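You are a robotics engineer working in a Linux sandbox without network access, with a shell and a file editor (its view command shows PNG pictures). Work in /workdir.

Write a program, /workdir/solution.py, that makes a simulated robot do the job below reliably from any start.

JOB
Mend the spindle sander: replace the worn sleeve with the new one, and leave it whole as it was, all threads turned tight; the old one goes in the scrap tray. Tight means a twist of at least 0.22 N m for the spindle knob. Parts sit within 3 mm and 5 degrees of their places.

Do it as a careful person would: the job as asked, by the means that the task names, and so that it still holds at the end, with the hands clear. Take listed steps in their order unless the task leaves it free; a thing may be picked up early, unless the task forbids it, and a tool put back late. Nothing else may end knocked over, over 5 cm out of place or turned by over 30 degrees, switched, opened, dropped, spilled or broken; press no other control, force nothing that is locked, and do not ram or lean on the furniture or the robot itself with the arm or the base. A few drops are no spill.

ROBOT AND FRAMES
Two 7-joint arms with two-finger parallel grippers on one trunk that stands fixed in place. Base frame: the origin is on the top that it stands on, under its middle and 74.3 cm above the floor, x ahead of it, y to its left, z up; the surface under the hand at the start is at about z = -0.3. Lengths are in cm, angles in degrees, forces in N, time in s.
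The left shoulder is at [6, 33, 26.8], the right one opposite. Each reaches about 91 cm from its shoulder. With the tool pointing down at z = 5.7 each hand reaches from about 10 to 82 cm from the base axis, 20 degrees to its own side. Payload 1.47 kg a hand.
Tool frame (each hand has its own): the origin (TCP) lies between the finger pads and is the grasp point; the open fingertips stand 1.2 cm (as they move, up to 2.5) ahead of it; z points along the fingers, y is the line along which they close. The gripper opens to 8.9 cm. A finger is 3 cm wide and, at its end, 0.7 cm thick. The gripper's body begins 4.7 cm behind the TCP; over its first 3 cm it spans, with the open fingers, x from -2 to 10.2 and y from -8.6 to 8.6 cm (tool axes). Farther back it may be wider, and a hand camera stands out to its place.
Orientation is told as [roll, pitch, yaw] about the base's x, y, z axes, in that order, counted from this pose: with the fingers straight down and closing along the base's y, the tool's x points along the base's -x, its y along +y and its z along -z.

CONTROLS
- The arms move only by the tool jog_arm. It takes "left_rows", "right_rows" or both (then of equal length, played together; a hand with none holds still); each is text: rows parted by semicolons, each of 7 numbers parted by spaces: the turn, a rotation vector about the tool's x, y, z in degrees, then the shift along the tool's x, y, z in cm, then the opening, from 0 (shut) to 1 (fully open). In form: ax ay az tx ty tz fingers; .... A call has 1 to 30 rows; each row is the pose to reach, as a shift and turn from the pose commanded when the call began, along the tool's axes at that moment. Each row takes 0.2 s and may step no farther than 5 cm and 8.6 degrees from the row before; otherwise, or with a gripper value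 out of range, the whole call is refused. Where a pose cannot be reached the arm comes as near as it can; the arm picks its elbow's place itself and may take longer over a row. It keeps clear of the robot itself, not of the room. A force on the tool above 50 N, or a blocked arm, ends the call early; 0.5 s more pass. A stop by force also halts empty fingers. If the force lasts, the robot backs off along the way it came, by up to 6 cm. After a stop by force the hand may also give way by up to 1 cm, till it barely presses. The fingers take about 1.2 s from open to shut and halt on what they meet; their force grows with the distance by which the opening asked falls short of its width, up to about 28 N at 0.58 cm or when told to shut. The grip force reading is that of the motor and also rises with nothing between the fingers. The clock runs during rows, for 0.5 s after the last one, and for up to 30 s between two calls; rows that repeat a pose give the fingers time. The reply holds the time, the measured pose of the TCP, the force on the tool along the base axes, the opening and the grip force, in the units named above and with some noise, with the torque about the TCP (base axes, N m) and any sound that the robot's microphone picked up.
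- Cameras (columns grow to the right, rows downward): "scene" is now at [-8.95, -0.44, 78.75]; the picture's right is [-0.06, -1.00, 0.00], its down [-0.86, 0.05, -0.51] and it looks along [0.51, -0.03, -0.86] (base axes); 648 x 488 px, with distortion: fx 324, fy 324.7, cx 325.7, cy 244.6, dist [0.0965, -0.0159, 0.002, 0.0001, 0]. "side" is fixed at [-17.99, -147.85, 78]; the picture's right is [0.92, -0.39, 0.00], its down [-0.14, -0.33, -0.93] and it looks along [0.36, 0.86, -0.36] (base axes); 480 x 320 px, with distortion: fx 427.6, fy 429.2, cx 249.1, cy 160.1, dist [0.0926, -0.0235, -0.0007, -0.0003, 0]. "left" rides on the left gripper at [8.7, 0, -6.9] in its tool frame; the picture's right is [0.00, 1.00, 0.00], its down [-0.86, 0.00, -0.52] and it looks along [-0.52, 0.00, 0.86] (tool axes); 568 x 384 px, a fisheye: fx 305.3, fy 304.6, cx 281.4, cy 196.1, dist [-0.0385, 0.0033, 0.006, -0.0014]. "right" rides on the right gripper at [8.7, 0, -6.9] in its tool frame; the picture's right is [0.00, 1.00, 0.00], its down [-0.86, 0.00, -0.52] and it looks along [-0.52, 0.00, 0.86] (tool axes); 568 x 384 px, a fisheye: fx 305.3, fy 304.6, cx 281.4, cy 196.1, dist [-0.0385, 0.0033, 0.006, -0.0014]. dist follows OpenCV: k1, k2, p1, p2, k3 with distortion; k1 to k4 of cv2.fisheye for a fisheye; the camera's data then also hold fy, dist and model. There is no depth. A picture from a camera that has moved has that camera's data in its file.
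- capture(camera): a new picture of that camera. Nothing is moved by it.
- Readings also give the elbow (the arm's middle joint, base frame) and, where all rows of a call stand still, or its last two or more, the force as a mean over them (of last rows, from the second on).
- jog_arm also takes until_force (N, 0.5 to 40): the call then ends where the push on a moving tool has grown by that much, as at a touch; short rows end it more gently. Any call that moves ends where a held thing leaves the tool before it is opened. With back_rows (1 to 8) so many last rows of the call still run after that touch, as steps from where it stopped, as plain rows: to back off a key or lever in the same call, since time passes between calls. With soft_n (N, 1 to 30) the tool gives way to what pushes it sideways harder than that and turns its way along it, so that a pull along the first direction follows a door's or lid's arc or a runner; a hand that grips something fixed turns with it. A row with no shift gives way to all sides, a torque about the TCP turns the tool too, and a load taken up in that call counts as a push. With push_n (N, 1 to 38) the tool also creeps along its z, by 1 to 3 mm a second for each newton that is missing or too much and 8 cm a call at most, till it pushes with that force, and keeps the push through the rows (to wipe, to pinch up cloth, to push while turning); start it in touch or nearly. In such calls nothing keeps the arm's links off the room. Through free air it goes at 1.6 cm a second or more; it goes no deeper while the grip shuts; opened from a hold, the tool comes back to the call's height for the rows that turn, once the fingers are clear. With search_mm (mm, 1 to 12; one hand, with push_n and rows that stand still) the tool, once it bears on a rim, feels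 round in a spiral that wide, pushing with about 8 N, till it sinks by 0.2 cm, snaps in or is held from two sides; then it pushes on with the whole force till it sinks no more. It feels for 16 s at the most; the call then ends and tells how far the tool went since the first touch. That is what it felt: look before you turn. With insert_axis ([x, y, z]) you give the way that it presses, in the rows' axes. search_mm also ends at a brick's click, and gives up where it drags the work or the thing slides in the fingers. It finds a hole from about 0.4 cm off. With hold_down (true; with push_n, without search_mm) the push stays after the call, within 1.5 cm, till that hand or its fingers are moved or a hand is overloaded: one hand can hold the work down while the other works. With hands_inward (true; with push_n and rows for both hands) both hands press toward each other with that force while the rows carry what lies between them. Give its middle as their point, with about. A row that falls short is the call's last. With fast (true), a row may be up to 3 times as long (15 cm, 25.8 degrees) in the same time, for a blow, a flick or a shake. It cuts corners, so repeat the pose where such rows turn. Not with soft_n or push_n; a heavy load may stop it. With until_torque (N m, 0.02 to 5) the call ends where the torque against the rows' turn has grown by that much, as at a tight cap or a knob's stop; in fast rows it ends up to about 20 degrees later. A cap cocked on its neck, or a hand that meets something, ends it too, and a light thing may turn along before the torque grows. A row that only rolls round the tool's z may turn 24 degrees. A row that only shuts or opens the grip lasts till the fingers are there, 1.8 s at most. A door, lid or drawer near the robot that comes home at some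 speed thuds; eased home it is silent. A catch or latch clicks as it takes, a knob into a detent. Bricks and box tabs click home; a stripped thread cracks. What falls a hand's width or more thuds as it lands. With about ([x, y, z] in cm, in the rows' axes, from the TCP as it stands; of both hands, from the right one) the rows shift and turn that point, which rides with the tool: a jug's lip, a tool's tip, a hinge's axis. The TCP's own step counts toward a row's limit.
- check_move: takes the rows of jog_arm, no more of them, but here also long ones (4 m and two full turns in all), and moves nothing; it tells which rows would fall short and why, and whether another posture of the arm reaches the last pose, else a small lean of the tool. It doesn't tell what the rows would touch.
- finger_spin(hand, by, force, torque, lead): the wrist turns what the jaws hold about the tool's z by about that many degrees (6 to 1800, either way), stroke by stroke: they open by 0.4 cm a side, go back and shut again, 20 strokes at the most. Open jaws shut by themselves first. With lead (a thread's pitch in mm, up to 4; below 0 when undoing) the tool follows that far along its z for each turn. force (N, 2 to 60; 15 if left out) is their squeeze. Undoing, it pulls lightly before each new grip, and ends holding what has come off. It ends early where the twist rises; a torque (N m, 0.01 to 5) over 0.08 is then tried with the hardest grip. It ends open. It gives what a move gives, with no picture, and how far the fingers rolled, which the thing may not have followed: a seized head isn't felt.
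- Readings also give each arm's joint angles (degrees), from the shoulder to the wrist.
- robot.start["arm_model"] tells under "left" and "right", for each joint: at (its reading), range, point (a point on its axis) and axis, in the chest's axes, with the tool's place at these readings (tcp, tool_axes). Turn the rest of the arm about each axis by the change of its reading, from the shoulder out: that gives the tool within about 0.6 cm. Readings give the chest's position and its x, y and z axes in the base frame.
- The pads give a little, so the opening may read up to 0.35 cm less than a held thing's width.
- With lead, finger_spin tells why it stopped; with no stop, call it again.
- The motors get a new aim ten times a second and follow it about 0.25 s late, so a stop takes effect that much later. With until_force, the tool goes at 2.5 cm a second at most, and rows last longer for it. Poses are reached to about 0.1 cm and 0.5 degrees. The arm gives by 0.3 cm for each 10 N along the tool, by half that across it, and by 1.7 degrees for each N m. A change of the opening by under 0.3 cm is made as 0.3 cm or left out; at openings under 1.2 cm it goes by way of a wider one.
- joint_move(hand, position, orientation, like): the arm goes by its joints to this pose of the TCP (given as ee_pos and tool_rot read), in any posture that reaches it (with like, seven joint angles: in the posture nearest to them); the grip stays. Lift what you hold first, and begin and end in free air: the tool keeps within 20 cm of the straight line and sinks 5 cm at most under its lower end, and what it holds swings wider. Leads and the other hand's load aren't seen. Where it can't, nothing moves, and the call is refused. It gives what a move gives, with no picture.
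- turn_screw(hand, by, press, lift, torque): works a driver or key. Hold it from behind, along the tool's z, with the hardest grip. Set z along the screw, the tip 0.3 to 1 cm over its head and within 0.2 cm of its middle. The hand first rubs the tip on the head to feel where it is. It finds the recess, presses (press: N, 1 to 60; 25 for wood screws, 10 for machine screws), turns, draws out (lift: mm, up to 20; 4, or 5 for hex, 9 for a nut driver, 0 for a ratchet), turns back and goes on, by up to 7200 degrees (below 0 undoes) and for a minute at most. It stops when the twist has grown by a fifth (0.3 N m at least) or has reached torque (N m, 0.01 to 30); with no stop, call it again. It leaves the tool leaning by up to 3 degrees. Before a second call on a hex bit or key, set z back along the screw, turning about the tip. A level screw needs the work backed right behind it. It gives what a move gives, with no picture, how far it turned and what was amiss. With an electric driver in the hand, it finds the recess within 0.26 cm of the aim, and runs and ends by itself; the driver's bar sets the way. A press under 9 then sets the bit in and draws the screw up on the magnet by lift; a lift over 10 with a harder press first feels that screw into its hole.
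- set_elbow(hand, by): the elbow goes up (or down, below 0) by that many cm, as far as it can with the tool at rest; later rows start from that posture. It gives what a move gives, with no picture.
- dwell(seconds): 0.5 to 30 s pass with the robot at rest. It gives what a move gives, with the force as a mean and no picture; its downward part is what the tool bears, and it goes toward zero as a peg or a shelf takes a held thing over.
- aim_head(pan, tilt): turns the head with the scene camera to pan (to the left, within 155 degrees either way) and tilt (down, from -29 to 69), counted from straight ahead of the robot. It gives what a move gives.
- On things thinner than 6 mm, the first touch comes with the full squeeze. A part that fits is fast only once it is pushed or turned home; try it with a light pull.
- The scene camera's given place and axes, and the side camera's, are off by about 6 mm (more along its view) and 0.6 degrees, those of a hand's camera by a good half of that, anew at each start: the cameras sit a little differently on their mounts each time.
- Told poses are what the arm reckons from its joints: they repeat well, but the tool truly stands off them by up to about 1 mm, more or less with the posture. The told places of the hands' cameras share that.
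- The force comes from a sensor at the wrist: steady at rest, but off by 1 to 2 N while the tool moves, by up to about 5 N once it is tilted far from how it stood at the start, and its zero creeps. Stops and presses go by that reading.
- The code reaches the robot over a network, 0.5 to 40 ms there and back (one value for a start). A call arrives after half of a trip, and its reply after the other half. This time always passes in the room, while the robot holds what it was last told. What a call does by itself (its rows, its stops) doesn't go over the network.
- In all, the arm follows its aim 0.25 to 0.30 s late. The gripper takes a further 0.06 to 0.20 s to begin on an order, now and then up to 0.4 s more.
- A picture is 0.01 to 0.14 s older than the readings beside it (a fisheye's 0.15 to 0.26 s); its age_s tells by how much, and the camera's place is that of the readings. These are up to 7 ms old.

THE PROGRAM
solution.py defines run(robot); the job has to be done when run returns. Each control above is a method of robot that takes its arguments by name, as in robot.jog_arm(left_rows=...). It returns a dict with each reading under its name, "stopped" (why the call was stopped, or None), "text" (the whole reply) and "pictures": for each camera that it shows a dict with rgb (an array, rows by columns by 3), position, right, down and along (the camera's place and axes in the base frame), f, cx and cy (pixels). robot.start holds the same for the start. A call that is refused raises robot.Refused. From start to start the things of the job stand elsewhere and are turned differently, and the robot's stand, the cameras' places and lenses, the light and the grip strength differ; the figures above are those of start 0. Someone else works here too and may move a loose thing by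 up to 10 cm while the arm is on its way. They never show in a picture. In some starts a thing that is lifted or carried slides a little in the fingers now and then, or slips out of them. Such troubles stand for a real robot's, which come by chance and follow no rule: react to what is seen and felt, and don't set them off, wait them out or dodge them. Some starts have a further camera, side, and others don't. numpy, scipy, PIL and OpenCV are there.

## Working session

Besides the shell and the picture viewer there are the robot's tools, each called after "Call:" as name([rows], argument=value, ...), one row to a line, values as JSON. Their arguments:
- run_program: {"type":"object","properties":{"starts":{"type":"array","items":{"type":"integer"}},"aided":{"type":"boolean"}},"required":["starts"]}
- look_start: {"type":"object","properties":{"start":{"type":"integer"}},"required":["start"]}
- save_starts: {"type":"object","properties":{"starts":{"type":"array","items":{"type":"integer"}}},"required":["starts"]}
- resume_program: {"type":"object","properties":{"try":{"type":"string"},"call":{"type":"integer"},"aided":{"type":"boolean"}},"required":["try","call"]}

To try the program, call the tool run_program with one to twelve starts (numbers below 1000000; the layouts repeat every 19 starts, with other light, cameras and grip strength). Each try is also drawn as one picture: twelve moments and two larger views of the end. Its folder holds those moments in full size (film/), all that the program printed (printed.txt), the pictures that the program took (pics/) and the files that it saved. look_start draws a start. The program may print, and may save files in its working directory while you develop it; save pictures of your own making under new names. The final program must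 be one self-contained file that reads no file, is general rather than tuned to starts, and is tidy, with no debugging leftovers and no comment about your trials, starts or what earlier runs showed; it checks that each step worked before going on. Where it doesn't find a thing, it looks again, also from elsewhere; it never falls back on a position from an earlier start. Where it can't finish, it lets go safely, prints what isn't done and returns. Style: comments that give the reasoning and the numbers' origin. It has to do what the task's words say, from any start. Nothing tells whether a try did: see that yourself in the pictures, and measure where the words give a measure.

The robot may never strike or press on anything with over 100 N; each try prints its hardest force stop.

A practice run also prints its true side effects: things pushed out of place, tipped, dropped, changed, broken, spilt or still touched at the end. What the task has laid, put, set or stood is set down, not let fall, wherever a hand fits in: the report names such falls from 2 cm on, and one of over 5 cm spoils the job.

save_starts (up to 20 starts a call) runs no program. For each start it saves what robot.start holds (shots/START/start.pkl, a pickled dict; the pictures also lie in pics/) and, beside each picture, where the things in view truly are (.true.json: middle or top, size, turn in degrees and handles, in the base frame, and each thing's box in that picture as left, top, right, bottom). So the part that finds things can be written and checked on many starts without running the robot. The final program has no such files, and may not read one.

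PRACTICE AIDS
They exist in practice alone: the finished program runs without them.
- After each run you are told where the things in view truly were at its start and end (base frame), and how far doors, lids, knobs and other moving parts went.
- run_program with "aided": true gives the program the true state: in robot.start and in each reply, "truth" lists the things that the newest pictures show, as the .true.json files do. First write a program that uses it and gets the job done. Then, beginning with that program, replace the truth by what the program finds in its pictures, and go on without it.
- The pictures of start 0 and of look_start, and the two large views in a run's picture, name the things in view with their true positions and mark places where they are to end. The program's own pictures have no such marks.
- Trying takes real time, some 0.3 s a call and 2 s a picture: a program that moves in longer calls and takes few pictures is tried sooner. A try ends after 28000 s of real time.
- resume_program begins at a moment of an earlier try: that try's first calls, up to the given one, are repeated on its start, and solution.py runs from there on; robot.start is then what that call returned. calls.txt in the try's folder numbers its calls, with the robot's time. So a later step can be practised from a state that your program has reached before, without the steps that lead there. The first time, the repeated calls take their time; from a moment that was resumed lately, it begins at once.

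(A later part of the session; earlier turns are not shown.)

```bash
cd /workdir; python3 -c "
import json,pickle
for i in range(19):
    s=pickle.load(open(f'shots/{i}/start.pkl','rb'))
    t=json.load(open(f'shots/{i}/pics/000_scene.true.json'))
    print(i,list(s['pictures']),s['left_ee_pos'],s['right_ee_pos'],s['pictures']['scene']['position'])
    if isinstance(t,dict): t=t.get('things',t)
    for o in t: print('   ',{k:v for k,v in o.items() if k!='box'})
"
```

```text
0 ['scene', 'right', 'left', 'side'] [36.38, 14.36, 40.14] [34.74, -18.04, 37.84] [-8.95 -0.44 78.75]
    {'name': 'new sleeve', 'centre': [37.9, 17.8, 3.5], 'size': [4.2, 4.2, 7.6], 'yaw': 21.0, 'tilt': 0, 'foot_top_z': [-0.3, 7.3]}
    {'name': 'drum washer', 'centre': [34.0, 0.5, 12.3], 'size': [4.8, 4.8, 0.9], 'yaw': -91.0, 'tilt': 0, 'foot_top_z': [11.9, 12.8]}
    {'name': 'spindle knob', 'centre': [34.0, 0.4, 14.0], 'size': [3.7, 3.8, 2.5], 'yaw': -91.0, 'tilt': 0, 'foot_top_z': [12.8, 15.3]}
    {'name': 'worn sleeve', 'centre': [34.0, 0.5, 8.1], 'size': [4.2, 4.2, 7.6], 'yaw': -91.0, 'tilt': 0, 'foot_top_z': [4.3, 11.9]}
    {'name': 'scrap tray', 'top': [33.7, -21.5, 0.1], 'size': [12.4, 13.4], 'yaw': -91.0}
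    {'name': 'leaflet', 'centre': [56.5, -19.7, 13.0], 'size': [42.0, 19.3, 26.5], 'yaw': -85.0, 'tilt': 0, 'foot_top_z': [-0.3, 26.2]}
    {'name': 'scrap tray', 'centre': [33.7, -21.5, 1.7], 'size': [13.0, 14.0, 4.0], 'yaw': -91.0, 'tilt': 0, 'foot_top_z': [-0.3, 3.7]}
1 ['scene', 'right', 'left', 'side'] [36.37, 28.64, 37.8] [45.73, -7.27, 42.17] [-9.35  0.17 78.36]
    {'name': 'new sleeve', 'centre': [17.1, 27.2, 3.2], 'size': [4.2, 4.2, 7.6], 'yaw': -20.0, 'tilt': 0, 'foot_top_z': [-0.6, 7.0]}
    {'name': 'drum washer', 'centre': [22.2, 4.1, 12.0], 'size': [4.8, 4.8, 0.9], 'yaw': -87.0, 'tilt': 0, 'foot_top_z': [11.6, 12.5]}
    {'name': 'spindle knob', 'centre': [22.2, 4.0, 13.7], 'size': [3.7, 3.8, 2.5], 'yaw': -87.0, 'tilt': 0, 'foot_top_z': [12.5, 15.0]}
    {'name': 'worn sleeve', 'centre': [22.2, 4.1, 7.8], 'size': [4.2, 4.2, 7.6], 'yaw': -87.0, 'tilt': 0, 'foot_top_z': [4.0, 11.6]}
    {'name': 'scrap tray', 'top': [23.2, -17.8, -0.2], 'size': [12.4, 13.4], 'yaw': -87.0}
    {'name': 'leaflet', 'centre': [43.6, -21.1, 12.6], 'size': [42.0, 19.3, 26.5], 'yaw': -85.0, 'tilt': 0, 'foot_top_z': [-0.6, 25.9]}
    {'name': 'pale diagonal', 'centre': [31.1, 46.1, 1.3], 'size': [6.4, 0.6, 1.8], 'yaw': -87.0, 'tilt': 0, 'foot_top_z': [0.4, 2.2]}
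    {'name': 'pale diagonal', 'centre': [26.6, 45.9, 1.3], 'size': [6.4, 0.6, 1.8], 'yaw': -87.0, 'tilt': 0, 'foot_top_z': [0.4, 2.2]}
    {'name': 'pale diagonal', 'centre': [22.1, 45.7, 1.3], 'size': [6.4, 0.6, 1.8], 'yaw': -87.0, 'tilt': 0, 'foot_top_z': [0.4, 2.2]}
    {'name': 'diagonal holder', 'centre': [24.3, 45.8, 0.2], 'size': [8.4, 18.0, 1.6], 'yaw': -87.0, 'tilt': 0, 'foot_top_z': [-0.6, 1.0]}
    {'name': 'pale diagonal', 'centre': [17.6, 45.5, 1.3], 'size': [6.4, 0.6, 1.8], 'yaw': -87.0, 'tilt': 0, 'foot_top_z': [0.4, 2.2]}
2 ['scene', 'right', 'left', 'side'] [34.78, 18.07, 37.31] [37.76, -10.36, 40.51] [-8.940e+00  7.000e-02  7.875e+01]
    {'name': 'new sleeve', 'centre': [43.6, 23.3, 3.8], 'size': [4.2, 4.2, 7.6], 'yaw': -58.0, 'tilt': 0, 'foot_top_z': [0.0, 7.6]}
    {'name': 'drum washer', 'centre': [32.8, 1.1, 12.6], 'size': [4.8, 4.8, 0.9], 'yaw': -94.0, 'tilt': 0, 'foot_top_z': [12.2, 13.1]}
    {'name': 'spindle knob', 'centre': [32.8, 1.0, 14.3], 'size': [3.7, 3.8, 2.5], 'yaw': -94.0, 'tilt': 0, 'foot_top_z': [13.1, 15.6]}
    {'name': 'worn sleeve', 'centre': [32.8, 1.1, 8.4], 'size': [4.2, 4.2, 7.6], 'yaw': -94.0, 'tilt': 0, 'foot_top_z': [4.6, 12.2]}
    {'name': 'scrap tray', 'top': [31.1, -20.8, 0.4], 'size': [12.4, 13.4], 'yaw': -94.0}
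    {'name': 'leaflet', 'centre': [58.2, -25.9, 13.2], 'size': [42.0, 19.3, 26.5], 'yaw': -93.0, 'tilt': 0, 'foot_top_z': [0.0, 26.5]}
    {'name': 'scrap tray', 'centre': [31.1, -20.8, 2.0], 'size': [13.0, 14.0, 4.0], 'yaw': -94.0, 'tilt': 0, 'foot_top_z': [0.0, 4.0]}
    {'name': 'pale diagonal', 'centre': [37.8, 42.4, 1.9], 'size': [6.4, 0.6, 1.8], 'yaw': -94.0, 'tilt': 0, 'foot_top_z': [1.0, 2.8]}
    {'name': 'pale diagonal', 'centre': [33.3, 42.7, 1.9], 'size': [6.4, 0.6, 1.8], 'yaw': -94.0, 'tilt': 0, 'foot_top_z': [1.0, 2.8]}
    {'name': 'pale diagonal', 'centre': [42.3, 42.0, 1.9], 'size': [6.4, 0.6, 1.8], 'yaw': -94.0, 'tilt': 0, 'foot_top_z': [1.0, 2.8]}
    {'name': 'diagonal holder', 'centre': [40.0, 42.2, 0.8], 'size': [8.4, 18.0, 1.6], 'yaw': -94.0, 'tilt': 0, 'foot_top_z': [0.0, 1.6]}
    {'name': 'pale diagonal', 'centre': [46.7, 41.7, 1.9], 'size': [6.4, 0.6, 1.8], 'yaw': -94.0, 'tilt': 0, 'foot_top_z': [1.0, 2.8]}
3 ['scene', 'right', 'left', 'side'] [37.08, 12.56, 33.71] [36.99, -12.82, 35.21] [-9.57  0.11 78.17]
    {'name': 'new sleeve', 'centre': [25.7, 20.0, 3.2], 'size': [4.2, 4.2, 7.6], 'yaw': -161.0, 'tilt': 0, 'foot_top_z': [-0.6, 7.0]}
    {'name': 'drum washer', 'centre': [26.3, 0.5, 12.1], 'size': [4.8, 4.8, 0.9], 'yaw': -86.0, 'tilt': 0, 'foot_top_z': [11.6, 12.5]}
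    {'name': 'spindle knob', 'centre': [26.3, 0.4, 13.8], 'size': [3.7, 3.8, 2.5], 'yaw': -86.0, 'tilt': 0, 'foot_top_z': [12.5, 15.0]}
    {'name': 'worn sleeve', 'centre': [26.3, 0.5, 7.8], 'size': [4.2, 4.2, 7.6], 'yaw': -86.0, 'tilt': 0, 'foot_top_z': [4.0, 11.6]}
    {'name': 'scrap tray', 'top': [27.7, -21.4, -0.2], 'size': [12.4, 13.4], 'yaw': -86.0}
    {'name': 'leaflet', 'centre': [48.4, -23.6, 12.7], 'size': [42.0, 19.3, 26.5], 'yaw': -86.0, 'tilt': 0, 'foot_top_z': [-0.6, 26.0]}
    {'name': 'scrap tray', 'centre': [27.7, -21.4, 1.4], 'size': [13.0, 14.0, 4.0], 'yaw': -86.0, 'tilt': 0, 'foot_top_z': [-0.6, 3.4]}
    {'name': 'pale diagonal', 'centre': [34.2, 42.7, 1.3], 'size': [6.4, 0.6, 1.8], 'yaw': -86.0, 'tilt': 0, 'foot_top_z': [0.4, 2.2]}
    {'name': 'pale diagonal', 'centre': [29.7, 42.4, 1.3], 'size': [6.4, 0.6, 1.8], 'yaw': -86.0, 'tilt': 0, 'foot_top_z': [0.4, 2.2]}
4 ['scene', 'right', 'left', 'side'] [37.96, 9.57, 33.27] [36.51, -14.2, 42.89] [-9.67 -1.73 78.27]
    {'name': 'new sleeve', 'centre': [40.3, 11.1, 3.4], 'size': [4.2, 4.2, 7.6], 'yaw': 23.0, 'tilt': 0, 'foot_top_z': [-0.4, 7.2]}
    {'name': 'drum washer', 'centre': [25.8, 0.9, 12.2], 'size': [4.8, 4.8, 0.9], 'yaw': -97.0, 'tilt': 0, 'foot_top_z': [11.8, 12.7]}
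    {'name': 'spindle knob', 'centre': [25.8, 0.8, 13.9], 'size': [3.7, 3.8, 2.5], 'yaw': -97.0, 'tilt': 0, 'foot_top_z': [12.7, 15.2]}
    {'name': 'worn sleeve', 'centre': [25.8, 0.9, 8.0], 'size': [4.2, 4.2, 7.6], 'yaw': -97.0, 'tilt': 0, 'foot_top_z': [4.2, 11.8]}
    {'name': 'scrap tray', 'top': [23.1, -20.9, 0.0], 'size': [12.4, 13.4], 'yaw': -97.0}
    {'name': 'leaflet', 'centre': [45.8, -28.0, 12.8], 'size': [42.0, 19.3, 26.5], 'yaw': -100.0, 'tilt': 0, 'foot_top_z': [-0.4, 26.1]}
    {'name': 'pale diagonal', 'centre': [41.5, 40.8, 1.5], 'size': [6.4, 0.6, 1.8], 'yaw': -97.0, 'tilt': 0, 'foot_top_z': [0.6, 2.4]}
    {'name': 'scrap tray', 'centre': [23.1, -20.9, 1.6], 'size': [13.0, 14.0, 4.0], 'yaw': -97.0, 'tilt': 0, 'foot_top_z': [-0.4, 3.6]}
    {'name': 'pale diagonal', 'centre': [37.0, 41.4, 1.5], 'size': [6.4, 0.6, 1.8], 'yaw': -97.0, 'tilt': 0, 'foot_top_z': [0.6, 2.4]}
5 ['scene', 'right', 'left', 'side'] [35.09, 17.38, 41.99] [34.75, -18.05, 40.16] [-9.12 -0.19 78.58]
    {'name': 'new sleeve', 'centre': [25.2, 20.8, 3.4], 'size': [4.2, 4.2, 7.6], 'yaw': -116.0, 'tilt': 0, 'foot_top_z': [-0.4, 7.2]}
    {'name': 'drum washer', 'centre': [34.5, -0.3, 12.2], 'size': [4.8, 4.8, 0.9], 'yaw': -86.0, 'tilt': 0, 'foot_top_z': [11.8, 12.7]}
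    {'name': 'spindle knob', 'centre': [34.5, -0.5, 13.9], 'size': [3.7, 3.8, 2.5], 'yaw': -86.0, 'tilt': 0, 'foot_top_z': [12.7, 15.2]}
    {'name': 'worn sleeve', 'centre': [34.5, -0.3, 8.0], 'size': [4.2, 4.2, 7.6], 'yaw': -86.0, 'tilt': 0, 'foot_top_z': [4.2, 11.8]}
    {'name': 'scrap tray', 'top': [36.0, -22.3, 0.0], 'size': [12.4, 13.4], 'yaw': -86.0}
    {'name': 'scrap tray', 'centre': [36.0, -22.3, 1.6], 'size': [13.0, 14.0, 4.0], 'yaw': -86.0, 'tilt': 0, 'foot_top_z': [-0.4, 3.6]}
    {'name': 'leaflet', 'centre': [58.6, -19.1, 12.8], 'size': [42.0, 19.3, 26.5], 'yaw': -81.0, 'tilt': 0, 'foot_top_z': [-0.4, 26.1]}
6 ['scene', 'right', 'left', 'side'] [37.11, 27.59, 39.56] [38.07, -9.08, 35.77] [-9.12  0.32 78.58]
    {'name': 'new sleeve', 'centre': [43.1, 21.3, 3.3], 'size': [4.2, 4.2, 7.6], 'yaw': -65.0, 'tilt': 0, 'foot_top_z': [-0.5, 7.1]}
    {'name': 'drum washer', 'centre': [28.0, 9.8, 12.1], 'size': [4.8, 4.8, 0.9], 'yaw': -89.0, 'tilt': 0, 'foot_top_z': [11.7, 12.6]}
    {'name': 'spindle knob', 'centre': [28.0, 9.6, 13.8], 'size': [3.7, 3.8, 2.5], 'yaw': -89.0, 'tilt': 0, 'foot_top_z': [12.6, 15.1]}
    {'name': 'worn sleeve', 'centre': [28.0, 9.8, 7.9], 'size': [4.2, 4.2, 7.6], 'yaw': -89.0, 'tilt': 0, 'foot_top_z': [4.1, 11.7]}
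    {'name': 'scrap tray', 'top': [28.4, -12.2, -0.1], 'size': [12.4, 13.4], 'yaw': -89.0}
    {'name': 'leaflet', 'centre': [54.3, -16.4, 12.7], 'size': [42.0, 19.3, 26.5], 'yaw': -84.0, 'tilt': 0, 'foot_top_z': [-0.5, 26.0]}
    {'name': 'scrap tray', 'centre': [28.4, -12.2, 1.5], 'size': [13.0, 14.0, 4.0], 'yaw': -89.0, 'tilt': 0, 'foot_top_z': [-0.5, 3.5]}
7 ['scene', 'right', 'left', 'side'] [37.8, 10.29, 35.41] [36.77, -13.53, 35.86] [-9.45 -0.5  78.29]
    {'name': 'new sleeve', 'centre': [20.6, 17.7, 3.4], 'size': [4.2, 4.2, 7.6], 'yaw': -16.0, 'tilt': 0, 'foot_top_z': [-0.4, 7.2]}
    {'name': 'drum washer', 'centre': [32.2, 0.0, 12.2], 'size': [4.8, 4.8, 0.9], 'yaw': -87.0, 'tilt': 0, 'foot_top_z': [11.7, 12.6]}
    {'name': 'spindle knob', 'centre': [32.2, -0.1, 13.9], 'size': [3.7, 3.8, 2.5], 'yaw': -87.0, 'tilt': 0, 'foot_top_z': [12.6, 15.1]}
    {'name': 'worn sleeve', 'centre': [32.2, 0.0, 8.0], 'size': [4.2, 4.2, 7.6], 'yaw': -87.0, 'tilt': 0, 'foot_top_z': [4.2, 11.8]}
    {'name': 'scrap tray', 'top': [33.2, -22.0, 0.0], 'size': [12.4, 13.4], 'yaw': -87.0}
    {'name': 'leaflet', 'centre': [57.4, -12.5, 12.8], 'size': [42.0, 19.3, 26.5], 'yaw': -84.0, 'tilt': 0, 'foot_top_z': [-0.4, 26.1]}
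    {'name': 'scrap tray', 'centre': [33.2, -22.0, 1.6], 'size': [13.0, 14.0, 4.0], 'yaw': -87.0, 'tilt': 0, 'foot_top_z': [-0.4, 3.6]}
8 ['scene', 'right', 'left', 'side'] [34.68, 30.66, 33.64] [31.72, -4.25, 41.54] [-9.6   1.44 78.28]
    {'name': 'new sleeve', 'centre': [44.4, 21.7, 2.8], 'size': [4.2, 4.2, 7.6], 'yaw': -131.0, 'tilt': 0, 'foot_top_z': [-1.0, 6.6]}
    {'name': 'drum washer', 'centre': [22.9, 9.4, 11.7], 'size': [4.8, 4.8, 0.9], 'yaw': -91.0, 'tilt': 0, 'foot_top_z': [11.2, 12.1]}
    {'name': 'spindle knob', 'centre': [22.9, 9.2, 13.4], 'size': [3.7, 3.8, 2.5], 'yaw': -91.0, 'tilt': 0, 'foot_top_z': [12.1, 14.6]}
    {'name': 'worn sleeve', 'centre': [22.9, 9.4, 7.4], 'size': [4.2, 4.2, 7.6], 'yaw': -91.0, 'tilt': 0, 'foot_top_z': [3.6, 11.2]}
    {'name': 'scrap tray', 'top': [22.5, -12.6, -0.6], 'size': [12.4, 13.4], 'yaw': -91.0}
    {'name': 'leaflet', 'centre': [48.3, -8.3, 12.3], 'size': [42.0, 19.3, 26.5], 'yaw': -83.0, 'tilt': 0, 'foot_top_z': [-1.0, 25.6]}
    {'name': 'pale diagonal', 'centre': [34.4, 50.7, 0.9], 'size': [6.4, 0.6, 1.8], 'yaw': -91.0, 'tilt': 0, 'foot_top_z': [0.0, 1.8]}
    {'name': 'pale diagonal', 'centre': [29.9, 50.7, 0.9], 'size': [6.4, 0.6, 1.8], 'yaw': -91.0, 'tilt': 0, 'foot_top_z': [0.0, 1.8]}
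    {'name': 'pale diagonal', 'centre': [25.4, 50.8, 0.9], 'size': [6.4, 0.6, 1.8], 'yaw': -91.0, 'tilt': 0, 'foot_top_z': [0.0, 1.8]}
    {'name': 'diagonal holder', 'centre': [27.6, 50.8, -0.2], 'size': [8.4, 18.0, 1.6], 'yaw': -91.0, 'tilt': 0, 'foot_top_z': [-1.0, 0.6]}
    {'name': 'pale diagonal', 'centre': [20.9, 50.9, 0.9], 'size': [6.4, 0.6, 1.8], 'yaw': -91.0, 'tilt': 0, 'foot_top_z': [0.0, 1.8]}
    {'name': 'scrap tray', 'centre': [22.5, -12.6, 1.0], 'size': [13.0, 14.0, 4.0], 'yaw': -91.0, 'tilt': 0, 'foot_top_z': [-1.0, 3.0]}
9 ['scene', 'right', 'left', 'side'] [35.68, 16.12, 37.51] [36.53, -14.04, 36.51] [-9.58 -0.46 78.18]
    {'name': 'new sleeve', 'centre': [27.1, 20.2, 3.4], 'size': [4.2, 4.2, 7.6], 'yaw': -10.0, 'tilt': 0, 'foot_top_z': [-0.4, 7.2]}
    {'name': 'drum washer', 'centre': [26.7, 4.7, 12.2], 'size': [4.8, 4.8, 0.9], 'yaw': -97.0, 'tilt': 0, 'foot_top_z': [11.8, 12.7]}
    {'name': 'spindle knob', 'centre': [26.7, 4.6, 13.9], 'size': [3.7, 3.8, 2.5], 'yaw': -97.0, 'tilt': 0, 'foot_top_z': [12.7, 15.2]}
    {'name': 'worn sleeve', 'centre': [26.7, 4.7, 8.0], 'size': [4.2, 4.2, 7.6], 'yaw': -97.0, 'tilt': 0, 'foot_top_z': [4.2, 11.8]}
    {'name': 'scrap tray', 'top': [24.1, -17.1, 0.0], 'size': [12.4, 13.4], 'yaw': -97.0}
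    {'name': 'leaflet', 'centre': [47.5, -16.4, 12.8], 'size': [42.0, 19.3, 26.5], 'yaw': -103.0, 'tilt': 0, 'foot_top_z': [-0.4, 26.1]}
    {'name': 'scrap tray', 'centre': [24.1, -17.1, 1.6], 'size': [13.0, 14.0, 4.0], 'yaw': -97.0, 'tilt': 0, 'foot_top_z': [-0.4, 3.6]}
10 ['scene', 'right', 'left', 'side'] [37.62, 32.0, 36.98] [46.28, -0.51, 36.66] [-9.7   1.71 78.25]
    {'name': 'new sleeve', 'centre': [35.3, 30.2, 2.9], 'size': [4.2, 4.2, 7.6], 'yaw': 118.0, 'tilt': 0, 'foot_top_z': [-0.9, 6.7]}
    {'name': 'drum washer', 'centre': [33.0, 13.1, 11.7], 'size': [4.8, 4.8, 0.9], 'yaw': -89.0, 'tilt': 0, 'foot_top_z': [11.3, 12.2]}
    {'name': 'spindle knob', 'centre': [33.0, 13.0, 13.4], 'size': [3.7, 3.8, 2.5], 'yaw': -89.0, 'tilt': 0, 'foot_top_z': [12.2, 14.7]}
    {'name': 'worn sleeve', 'centre': [33.0, 13.1, 7.5], 'size': [4.2, 4.2, 7.6], 'yaw': -89.0, 'tilt': 0, 'foot_top_z': [3.7, 11.3]}
    {'name': 'scrap tray', 'top': [33.5, -8.9, -0.5], 'size': [12.4, 13.4], 'yaw': -89.0}
    {'name': 'leaflet', 'centre': [60.3, -7.5, 12.4], 'size': [42.0, 19.3, 26.5], 'yaw': -85.0, 'tilt': 0, 'foot_top_z': [-0.9, 25.6]}
    {'name': 'scrap tray', 'centre': [33.5, -8.9, 1.1], 'size': [13.0, 14.0, 4.0], 'yaw': -89.0, 'tilt': 0, 'foot_top_z': [-0.9, 3.1]}
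    {'name': 'pale diagonal', 'centre': [38.3, 54.8, 1.0], 'size': [6.4, 0.6, 1.8], 'yaw': -89.0, 'tilt': 0, 'foot_top_z': [0.1, 1.9]}
    {'name': 'pale diagonal', 'centre': [33.8, 54.7, 1.0], 'size': [6.4, 0.6, 1.8], 'yaw': -89.0, 'tilt': 0, 'foot_top_z': [0.1, 1.9]}
    {'name': 'pale diagonal', 'centre': [42.8, 54.9, 1.0], 'size': [6.4, 0.6, 1.8], 'yaw': -89.0, 'tilt': 0, 'foot_top_z': [0.1, 1.9]}
    {'name': 'pale diagonal', 'centre': [29.3, 54.6, 1.0], 'size': [6.4, 0.6, 1.8], 'yaw': -89.0, 'tilt': 0, 'foot_top_z': [0.1, 1.9]}
    {'name': 'diagonal holder', 'centre': [36.0, 54.7, -0.1], 'size': [8.4, 18.0, 1.6], 'yaw': -89.0, 'tilt': 0, 'foot_top_z': [-0.9, 0.7]}
11 ['scene', 'right', 'left', 'side'] [34.09, 19.27, 40.1] [38.25, -8.12, 42.94] [-9.88 -0.96 77.98]
    {'name': 'new sleeve', 'centre': [21.5, 20.9, 3.2], 'size': [4.2, 4.2, 7.6], 'yaw': 107.0, 'tilt': 0, 'foot_top_z': [-0.6, 7.0]}
    {'name': 'drum washer', 'centre': [28.2, 4.8, 12.1], 'size': [4.8, 4.8, 0.9], 'yaw': -91.0, 'tilt': 0, 'foot_top_z': [11.6, 12.5]}
    {'name': 'spindle knob', 'centre': [28.2, 4.6, 13.8], 'size': [3.7, 3.8, 2.5], 'yaw': -91.0, 'tilt': 0, 'foot_top_z': [12.5, 15.0]}
    {'name': 'worn sleeve', 'centre': [28.2, 4.8, 7.8], 'size': [4.2, 4.2, 7.6], 'yaw': -91.0, 'tilt': 0, 'foot_top_z': [4.0, 11.6]}
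    {'name': 'scrap tray', 'top': [27.8, -17.2, -0.2], 'size': [12.4, 13.4], 'yaw': -91.0}
    {'name': 'leaflet', 'centre': [55.1, -12.8, 12.7], 'size': [42.0, 19.3, 26.5], 'yaw': -86.0, 'tilt': 0, 'foot_top_z': [-0.6, 25.9]}
    {'name': 'scrap tray', 'centre': [27.8, -17.2, 1.4], 'size': [13.0, 14.0, 4.0], 'yaw': -91.0, 'tilt': 0, 'foot_top_z': [-0.6, 3.4]}
12 ['scene', 'right', 'left', 'side'] [36.88, 13.15, 36.87] [44.39, -22.59, 33.71] [-9.74  0.39 78.03]
    {'name': 'new sleeve', 'centre': [17.4, 20.1, 3.0], 'size': [4.2, 4.2, 7.6], 'yaw': -30.0, 'tilt': 0, 'foot_top_z': [-0.8, 6.8]}
    {'name': 'drum washer', 'centre': [24.7, 0.3, 11.8], 'size': [4.8, 4.8, 0.9], 'yaw': -85.0, 'tilt': 0, 'foot_top_z': [11.4, 12.3]}
    {'name': 'spindle knob', 'centre': [24.7, 0.2, 13.5], 'size': [3.7, 3.8, 2.5], 'yaw': -85.0, 'tilt': 0, 'foot_top_z': [12.3, 14.8]}
    {'name': 'worn sleeve', 'centre': [24.7, 0.3, 7.6], 'size': [4.2, 4.2, 7.6], 'yaw': -85.0, 'tilt': 0, 'foot_top_z': [3.8, 11.4]}
    {'name': 'scrap tray', 'top': [26.5, -21.6, -0.4], 'size': [12.4, 13.4], 'yaw': -85.0}
    {'name': 'leaflet', 'centre': [49.2, -18.2, 12.4], 'size': [42.0, 19.3, 26.5], 'yaw': -76.0, 'tilt': 0, 'foot_top_z': [-0.8, 25.7]}
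    {'name': 'scrap tray', 'centre': [26.5, -21.6, 1.2], 'size': [13.0, 14.0, 4.0], 'yaw': -85.0, 'tilt': 0, 'foot_top_z': [-0.8, 3.2]}
13 ['scene', 'right', 'left', 'side'] [37.93, 26.5, 36.1] [31.81, -4.04, 39.87] [-9.55  0.83 78.23]
    {'name': 'new sleeve', 'centre': [31.8, 21.7, 3.1], 'size': [4.2, 4.2, 7.6], 'yaw': -7.0, 'tilt': 0, 'foot_top_z': [-0.7, 6.9]}
    {'name': 'drum washer', 'centre': [26.0, 7.4, 11.9], 'size': [4.8, 4.8, 0.9], 'yaw': -88.0, 'tilt': 0, 'foot_top_z': [11.5, 12.4]}
    {'name': 'spindle knob', 'centre': [26.0, 7.2, 13.6], 'size': [3.7, 3.8, 2.5], 'yaw': -88.0, 'tilt': 0, 'foot_top_z': [12.4, 14.9]}
    {'name': 'worn sleeve', 'centre': [26.0, 7.4, 7.7], 'size': [4.2, 4.2, 7.6], 'yaw': -88.0, 'tilt': 0, 'foot_top_z': [3.9, 11.5]}
    {'name': 'scrap tray', 'top': [26.7, -14.6, -0.3], 'size': [12.4, 13.4], 'yaw': -88.0}
    {'name': 'leaflet', 'centre': [49.6, -10.4, 12.5], 'size': [42.0, 19.3, 26.5], 'yaw': -88.0, 'tilt': 0, 'foot_top_z': [-0.7, 25.8]}
    {'name': 'scrap tray', 'centre': [26.7, -14.6, 1.3], 'size': [13.0, 14.0, 4.0], 'yaw': -88.0, 'tilt': 0, 'foot_top_z': [-0.7, 3.3]}
    {'name': 'pale diagonal', 'centre': [35.5, 49.2, 1.2], 'size': [6.4, 0.6, 1.8], 'yaw': -88.0, 'tilt': 0, 'foot_top_z': [0.3, 2.1]}
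    {'name': 'pale diagonal', 'centre': [31.0, 49.0, 1.2], 'size': [6.4, 0.6, 1.8], 'yaw': -88.0, 'tilt': 0, 'foot_top_z': [0.3, 2.1]}
    {'name': 'pale diagonal', 'centre': [26.5, 48.9, 1.2], 'size': [6.4, 0.6, 1.8], 'yaw': -88.0, 'tilt': 0, 'foot_top_z': [0.3, 2.1]}
    {'name': 'diagonal holder', 'centre': [28.8, 49.0, 0.1], 'size': [8.4, 18.0, 1.6], 'yaw': -88.0, 'tilt': 0, 'foot_top_z': [-0.7, 0.9]}
    {'name': 'pale diagonal', 'centre': [22.0, 48.8, 1.2], 'size': [6.4, 0.6, 1.8], 'yaw': -88.0, 'tilt': 0, 'foot_top_z': [0.3, 2.1]}
14 ['scene', 'right', 'left', 'side'] [37.13, 12.3, 39.46] [36.32, -14.65, 34.57] [-9.730e+00 -7.000e-02  7.803e+01]
    {'name': 'new sleeve', 'centre': [20.8, 20.3, 2.9], 'size': [4.2, 4.2, 7.6], 'yaw': -68.0, 'tilt': 0, 'foot_top_z': [-0.9, 6.7]}
    {'name': 'drum washer', 'centre': [24.0, -0.3, 11.7], 'size': [4.8, 4.8, 0.9], 'yaw': -91.0, 'tilt': 0, 'foot_top_z': [11.3, 12.2]}
    {'name': 'spindle knob', 'centre': [24.0, -0.4, 13.4], 'size': [3.7, 3.8, 2.5], 'yaw': -91.0, 'tilt': 0, 'foot_top_z': [12.2, 14.7]}
    {'name': 'worn sleeve', 'centre': [24.0, -0.3, 7.5], 'size': [4.2, 4.2, 7.6], 'yaw': -91.0, 'tilt': 0, 'foot_top_z': [3.7, 11.3]}
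    {'name': 'scrap tray', 'top': [23.7, -22.3, -0.5], 'size': [12.4, 13.4], 'yaw': -91.0}
    {'name': 'leaflet', 'centre': [48.6, -24.0, 12.4], 'size': [42.0, 19.3, 26.5], 'yaw': -100.0, 'tilt': 0, 'foot_top_z': [-0.9, 25.6]}
    {'name': 'scrap tray', 'centre': [23.7, -22.3, 1.1], 'size': [13.0, 14.0, 4.0], 'yaw': -91.0, 'tilt': 0, 'foot_top_z': [-0.9, 3.1]}
15 ['scene', 'right', 'left', 'side'] [40.64, 22.13, 36.29] [37.06, -12.84, 32.32] [-9.17  0.98 78.59]
    {'name': 'new sleeve', 'centre': [27.8, 20.5, 2.8], 'size': [4.2, 4.2, 7.6], 'yaw': 56.0, 'tilt': 0, 'foot_top_z': [-1.0, 6.6]}
    {'name': 'drum washer', 'centre': [27.6, 3.1, 11.7], 'size': [4.8, 4.8, 0.9], 'yaw': -92.0, 'tilt': 0, 'foot_top_z': [11.2, 12.1]}
    {'name': 'spindle knob', 'centre': [27.6, 3.0, 13.4], 'size': [3.7, 3.8, 2.5], 'yaw': -92.0, 'tilt': 0, 'foot_top_z': [12.1, 14.6]}
    {'name': 'worn sleeve', 'centre': [27.6, 3.1, 7.4], 'size': [4.2, 4.2, 7.6], 'yaw': -92.0, 'tilt': 0, 'foot_top_z': [3.6, 11.2]}
    {'name': 'scrap tray', 'top': [26.8, -18.9, -0.6], 'size': [12.4, 13.4], 'yaw': -92.0}
    {'name': 'leaflet', 'centre': [49.3, -16.3, 12.3], 'size': [42.0, 19.3, 26.5], 'yaw': -99.0, 'tilt': 0, 'foot_top_z': [-1.0, 25.6]}
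    {'name': 'scrap tray', 'centre': [26.8, -18.9, 1.0], 'size': [13.0, 14.0, 4.0], 'yaw': -92.0, 'tilt': 0, 'foot_top_z': [-1.0, 3.0]}
    {'name': 'pale diagonal', 'centre': [39.8, 44.2, 0.9], 'size': [6.4, 0.6, 1.8], 'yaw': -92.0, 'tilt': 0, 'foot_top_z': [0.0, 1.8]}
    {'name': 'pale diagonal', 'centre': [35.3, 44.4, 0.9], 'size': [6.4, 0.6, 1.8], 'yaw': -92.0, 'tilt': 0, 'foot_top_z': [0.0, 1.8]}
    {'name': 'pale diagonal', 'centre': [30.8, 44.5, 0.9], 'size': [6.4, 0.6, 1.8], 'yaw': -92.0, 'tilt': 0, 'foot_top_z': [0.0, 1.8]}
    {'name': 'diagonal holder', 'centre': [33.1, 44.5, -0.2], 'size': [8.4, 18.0, 1.6], 'yaw': -92.0, 'tilt': 0, 'foot_top_z': [-1.0, 0.6]}
    {'name': 'pale diagonal', 'centre': [26.3, 44.7, 0.9], 'size': [6.4, 0.6, 1.8], 'yaw': -92.0, 'tilt': 0, 'foot_top_z': [0.0, 1.8]}
16 ['scene', 'right', 'left', 'side'] [46.25, -0.12, 35.24] [47.3, -46.1, 33.96] [-9.64 -2.01 78.37]
    {'name': 'new sleeve', 'centre': [36.6, 5.0, 3.1], 'size': [4.2, 4.2, 7.6], 'yaw': 69.0, 'tilt': 0, 'foot_top_z': [-0.7, 6.9]}
    {'name': 'drum washer', 'centre': [26.7, -7.3, 11.9], 'size': [4.8, 4.8, 0.9], 'yaw': -93.0, 'tilt': 0, 'foot_top_z': [11.4, 12.3]}
    {'name': 'spindle knob', 'centre': [26.7, -7.5, 13.6], 'size': [3.7, 3.8, 2.5], 'yaw': -93.0, 'tilt': 0, 'foot_top_z': [12.3, 14.8]}
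    {'name': 'worn sleeve', 'centre': [26.7, -7.3, 7.7], 'size': [4.2, 4.2, 7.6], 'yaw': -93.0, 'tilt': 0, 'foot_top_z': [3.9, 11.5]}
    {'name': 'scrap tray', 'top': [25.7, -29.3, -0.3], 'size': [12.4, 13.4], 'yaw': -93.0}
    {'name': 'leaflet', 'centre': [46.2, -36.2, 12.5], 'size': [42.0, 19.3, 26.5], 'yaw': -96.0, 'tilt': 0, 'foot_top_z': [-0.7, 25.8]}
    {'name': 'scrap tray', 'centre': [25.7, -29.3, 1.3], 'size': [13.0, 14.0, 4.0], 'yaw': -93.0, 'tilt': 0, 'foot_top_z': [-0.7, 3.3]}
17 ['scene', 'right', 'left', 'side'] [36.38, 14.41, 33.69] [37.19, -12.33, 41.04] [-9.71 -0.98 78.11]
    {'name': 'new sleeve', 'centre': [24.9, 19.7, 3.3], 'size': [4.2, 4.2, 7.6], 'yaw': 71.0, 'tilt': 0, 'foot_top_z': [-0.5, 7.1]}
    {'name': 'drum washer', 'centre': [27.8, 0.3, 12.2], 'size': [4.8, 4.8, 0.9], 'yaw': -95.0, 'tilt': 0, 'foot_top_z': [11.7, 12.6]}
    {'name': 'spindle knob', 'centre': [27.8, 0.1, 13.9], 'size': [3.7, 3.8, 2.5], 'yaw': -95.0, 'tilt': 0, 'foot_top_z': [12.6, 15.1]}
    {'name': 'worn sleeve', 'centre': [27.8, 0.3, 7.9], 'size': [4.2, 4.2, 7.6], 'yaw': -95.0, 'tilt': 0, 'foot_top_z': [4.1, 11.7]}
    {'name': 'scrap tray', 'top': [26.0, -21.6, -0.1], 'size': [12.4, 13.4], 'yaw': -95.0}
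    {'name': 'leaflet', 'centre': [52.6, -18.1, 12.8], 'size': [42.0, 19.3, 26.5], 'yaw': -89.0, 'tilt': 0, 'foot_top_z': [-0.5, 26.1]}
    {'name': 'pale diagonal', 'centre': [37.4, 41.1, 1.4], 'size': [6.4, 0.6, 1.8], 'yaw': -95.0, 'tilt': 0, 'foot_top_z': [0.5, 2.3]}
    {'name': 'pale diagonal', 'centre': [41.9, 40.8, 1.4], 'size': [6.4, 0.6, 1.8], 'yaw': -95.0, 'tilt': 0, 'foot_top_z': [0.5, 2.3]}
    {'name': 'pale diagonal', 'centre': [32.9, 41.5, 1.4], 'size': [6.4, 0.6, 1.8], 'yaw': -95.0, 'tilt': 0, 'foot_top_z': [0.5, 2.3]}
    {'name': 'diagonal holder', 'centre': [35.2, 41.3, 0.3], 'size': [8.4, 18.0, 1.6], 'yaw': -95.0, 'tilt': 0, 'foot_top_z': [-0.5, 1.1]}
    {'name': 'scrap tray', 'centre': [26.0, -21.6, 1.5], 'size': [13.0, 14.0, 4.0], 'yaw': -95.0, 'tilt': 0, 'foot_top_z': [-0.5, 3.5]}
    {'name': 'pale diagonal', 'centre': [28.4, 41.9, 1.4], 'size': [6.4, 0.6, 1.8], 'yaw': -95.0, 'tilt': 0, 'foot_top_z': [0.5, 2.3]}
18 ['scene', 'right', 'left', 'side'] [37.59, 10.91, 37.53] [35.63, -16.25, 41.78] [-9.11 -1.05 78.65]
    {'name': 'new sleeve', 'centre': [17.5, 16.5, 3.3], 'size': [4.2, 4.2, 7.6], 'yaw': 150.0, 'tilt': 0, 'foot_top_z': [-0.5, 7.1]}
    {'name': 'drum washer', 'centre': [26.3, -0.4, 12.2], 'size': [4.8, 4.8, 0.9], 'yaw': -94.0, 'tilt': 0, 'foot_top_z': [11.7, 12.6]}
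    {'name': 'spindle knob', 'centre': [26.3, -0.6, 13.9], 'size': [3.7, 3.8, 2.5], 'yaw': -94.0, 'tilt': 0, 'foot_top_z': [12.6, 15.1]}
    {'name': 'worn sleeve', 'centre': [26.3, -0.4, 7.9], 'size': [4.2, 4.2, 7.6], 'yaw': -94.0, 'tilt': 0, 'foot_top_z': [4.1, 11.7]}
    {'name': 'scrap tray', 'top': [24.7, -22.4, -0.1], 'size': [12.4, 13.4], 'yaw': -94.0}
    {'name': 'leaflet', 'centre': [49.8, -24.0, 12.8], 'size': [42.0, 19.3, 26.5], 'yaw': -83.0, 'tilt': 0, 'foot_top_z': [-0.5, 26.1]}
    {'name': 'scrap tray', 'centre': [24.7, -22.4, 1.5], 'size': [13.0, 14.0, 4.0], 'yaw': -94.0, 'tilt': 0, 'foot_top_z': [-0.5, 3.5]}
```

```bash
cd /workdir; mkdir -p tmp; cat > tmp/mont.py <<'E'
import sys, cv2, numpy as np
def mont(ims, cols, out, scale=1.0):
    ims=[cv2.resize(i,None,fx=scale,fy=scale,interpolation=cv2.INTER_CUBIC if scale>1 else cv2.INTER_AREA) if scale!=1 else i for i in ims]
    h=max(i.shape[0] for i in ims); w=max(i.shape[1] for i in ims)
    rows=(len(ims)+cols-1)//cols
    M=np.zeros((rows*h,cols*w,3),np.uint8)
    for k,i in enumerate(ims):
        if i.ndim==2: i=np.dstack([i]*3)
        M[k//cols*h:k//cols*h+i.shape[0],k%cols*w:k%cols*w+i.shape[1]]=i
    cv2.imwrite(out,M)
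if __name__=='__main__':
    out,cols,scale=sys.argv[1],int(sys.argv[2]),float(sys.argv[3])
    mont([cv2.imread(f) for f in sys.argv[4:]],cols,out,scale)
E
python3 -c "
import sys; sys.path.insert(0,'tmp')
from mont import *
mont([cv2.imread(f'shots/{i}/pics/000_scene.png')[90:390,140:520] for i in range(19)],5,'tmp/m.png')
i=cv2.imread('shots/0/pics/000_right.png')[::-1,::-1]
cv2.imwrite('tmp/a.png',cv2.resize(i,None,fx=3,fy=3,interpolation=cv2.INTER_CUBIC))
"
```

```text
(no output)
```

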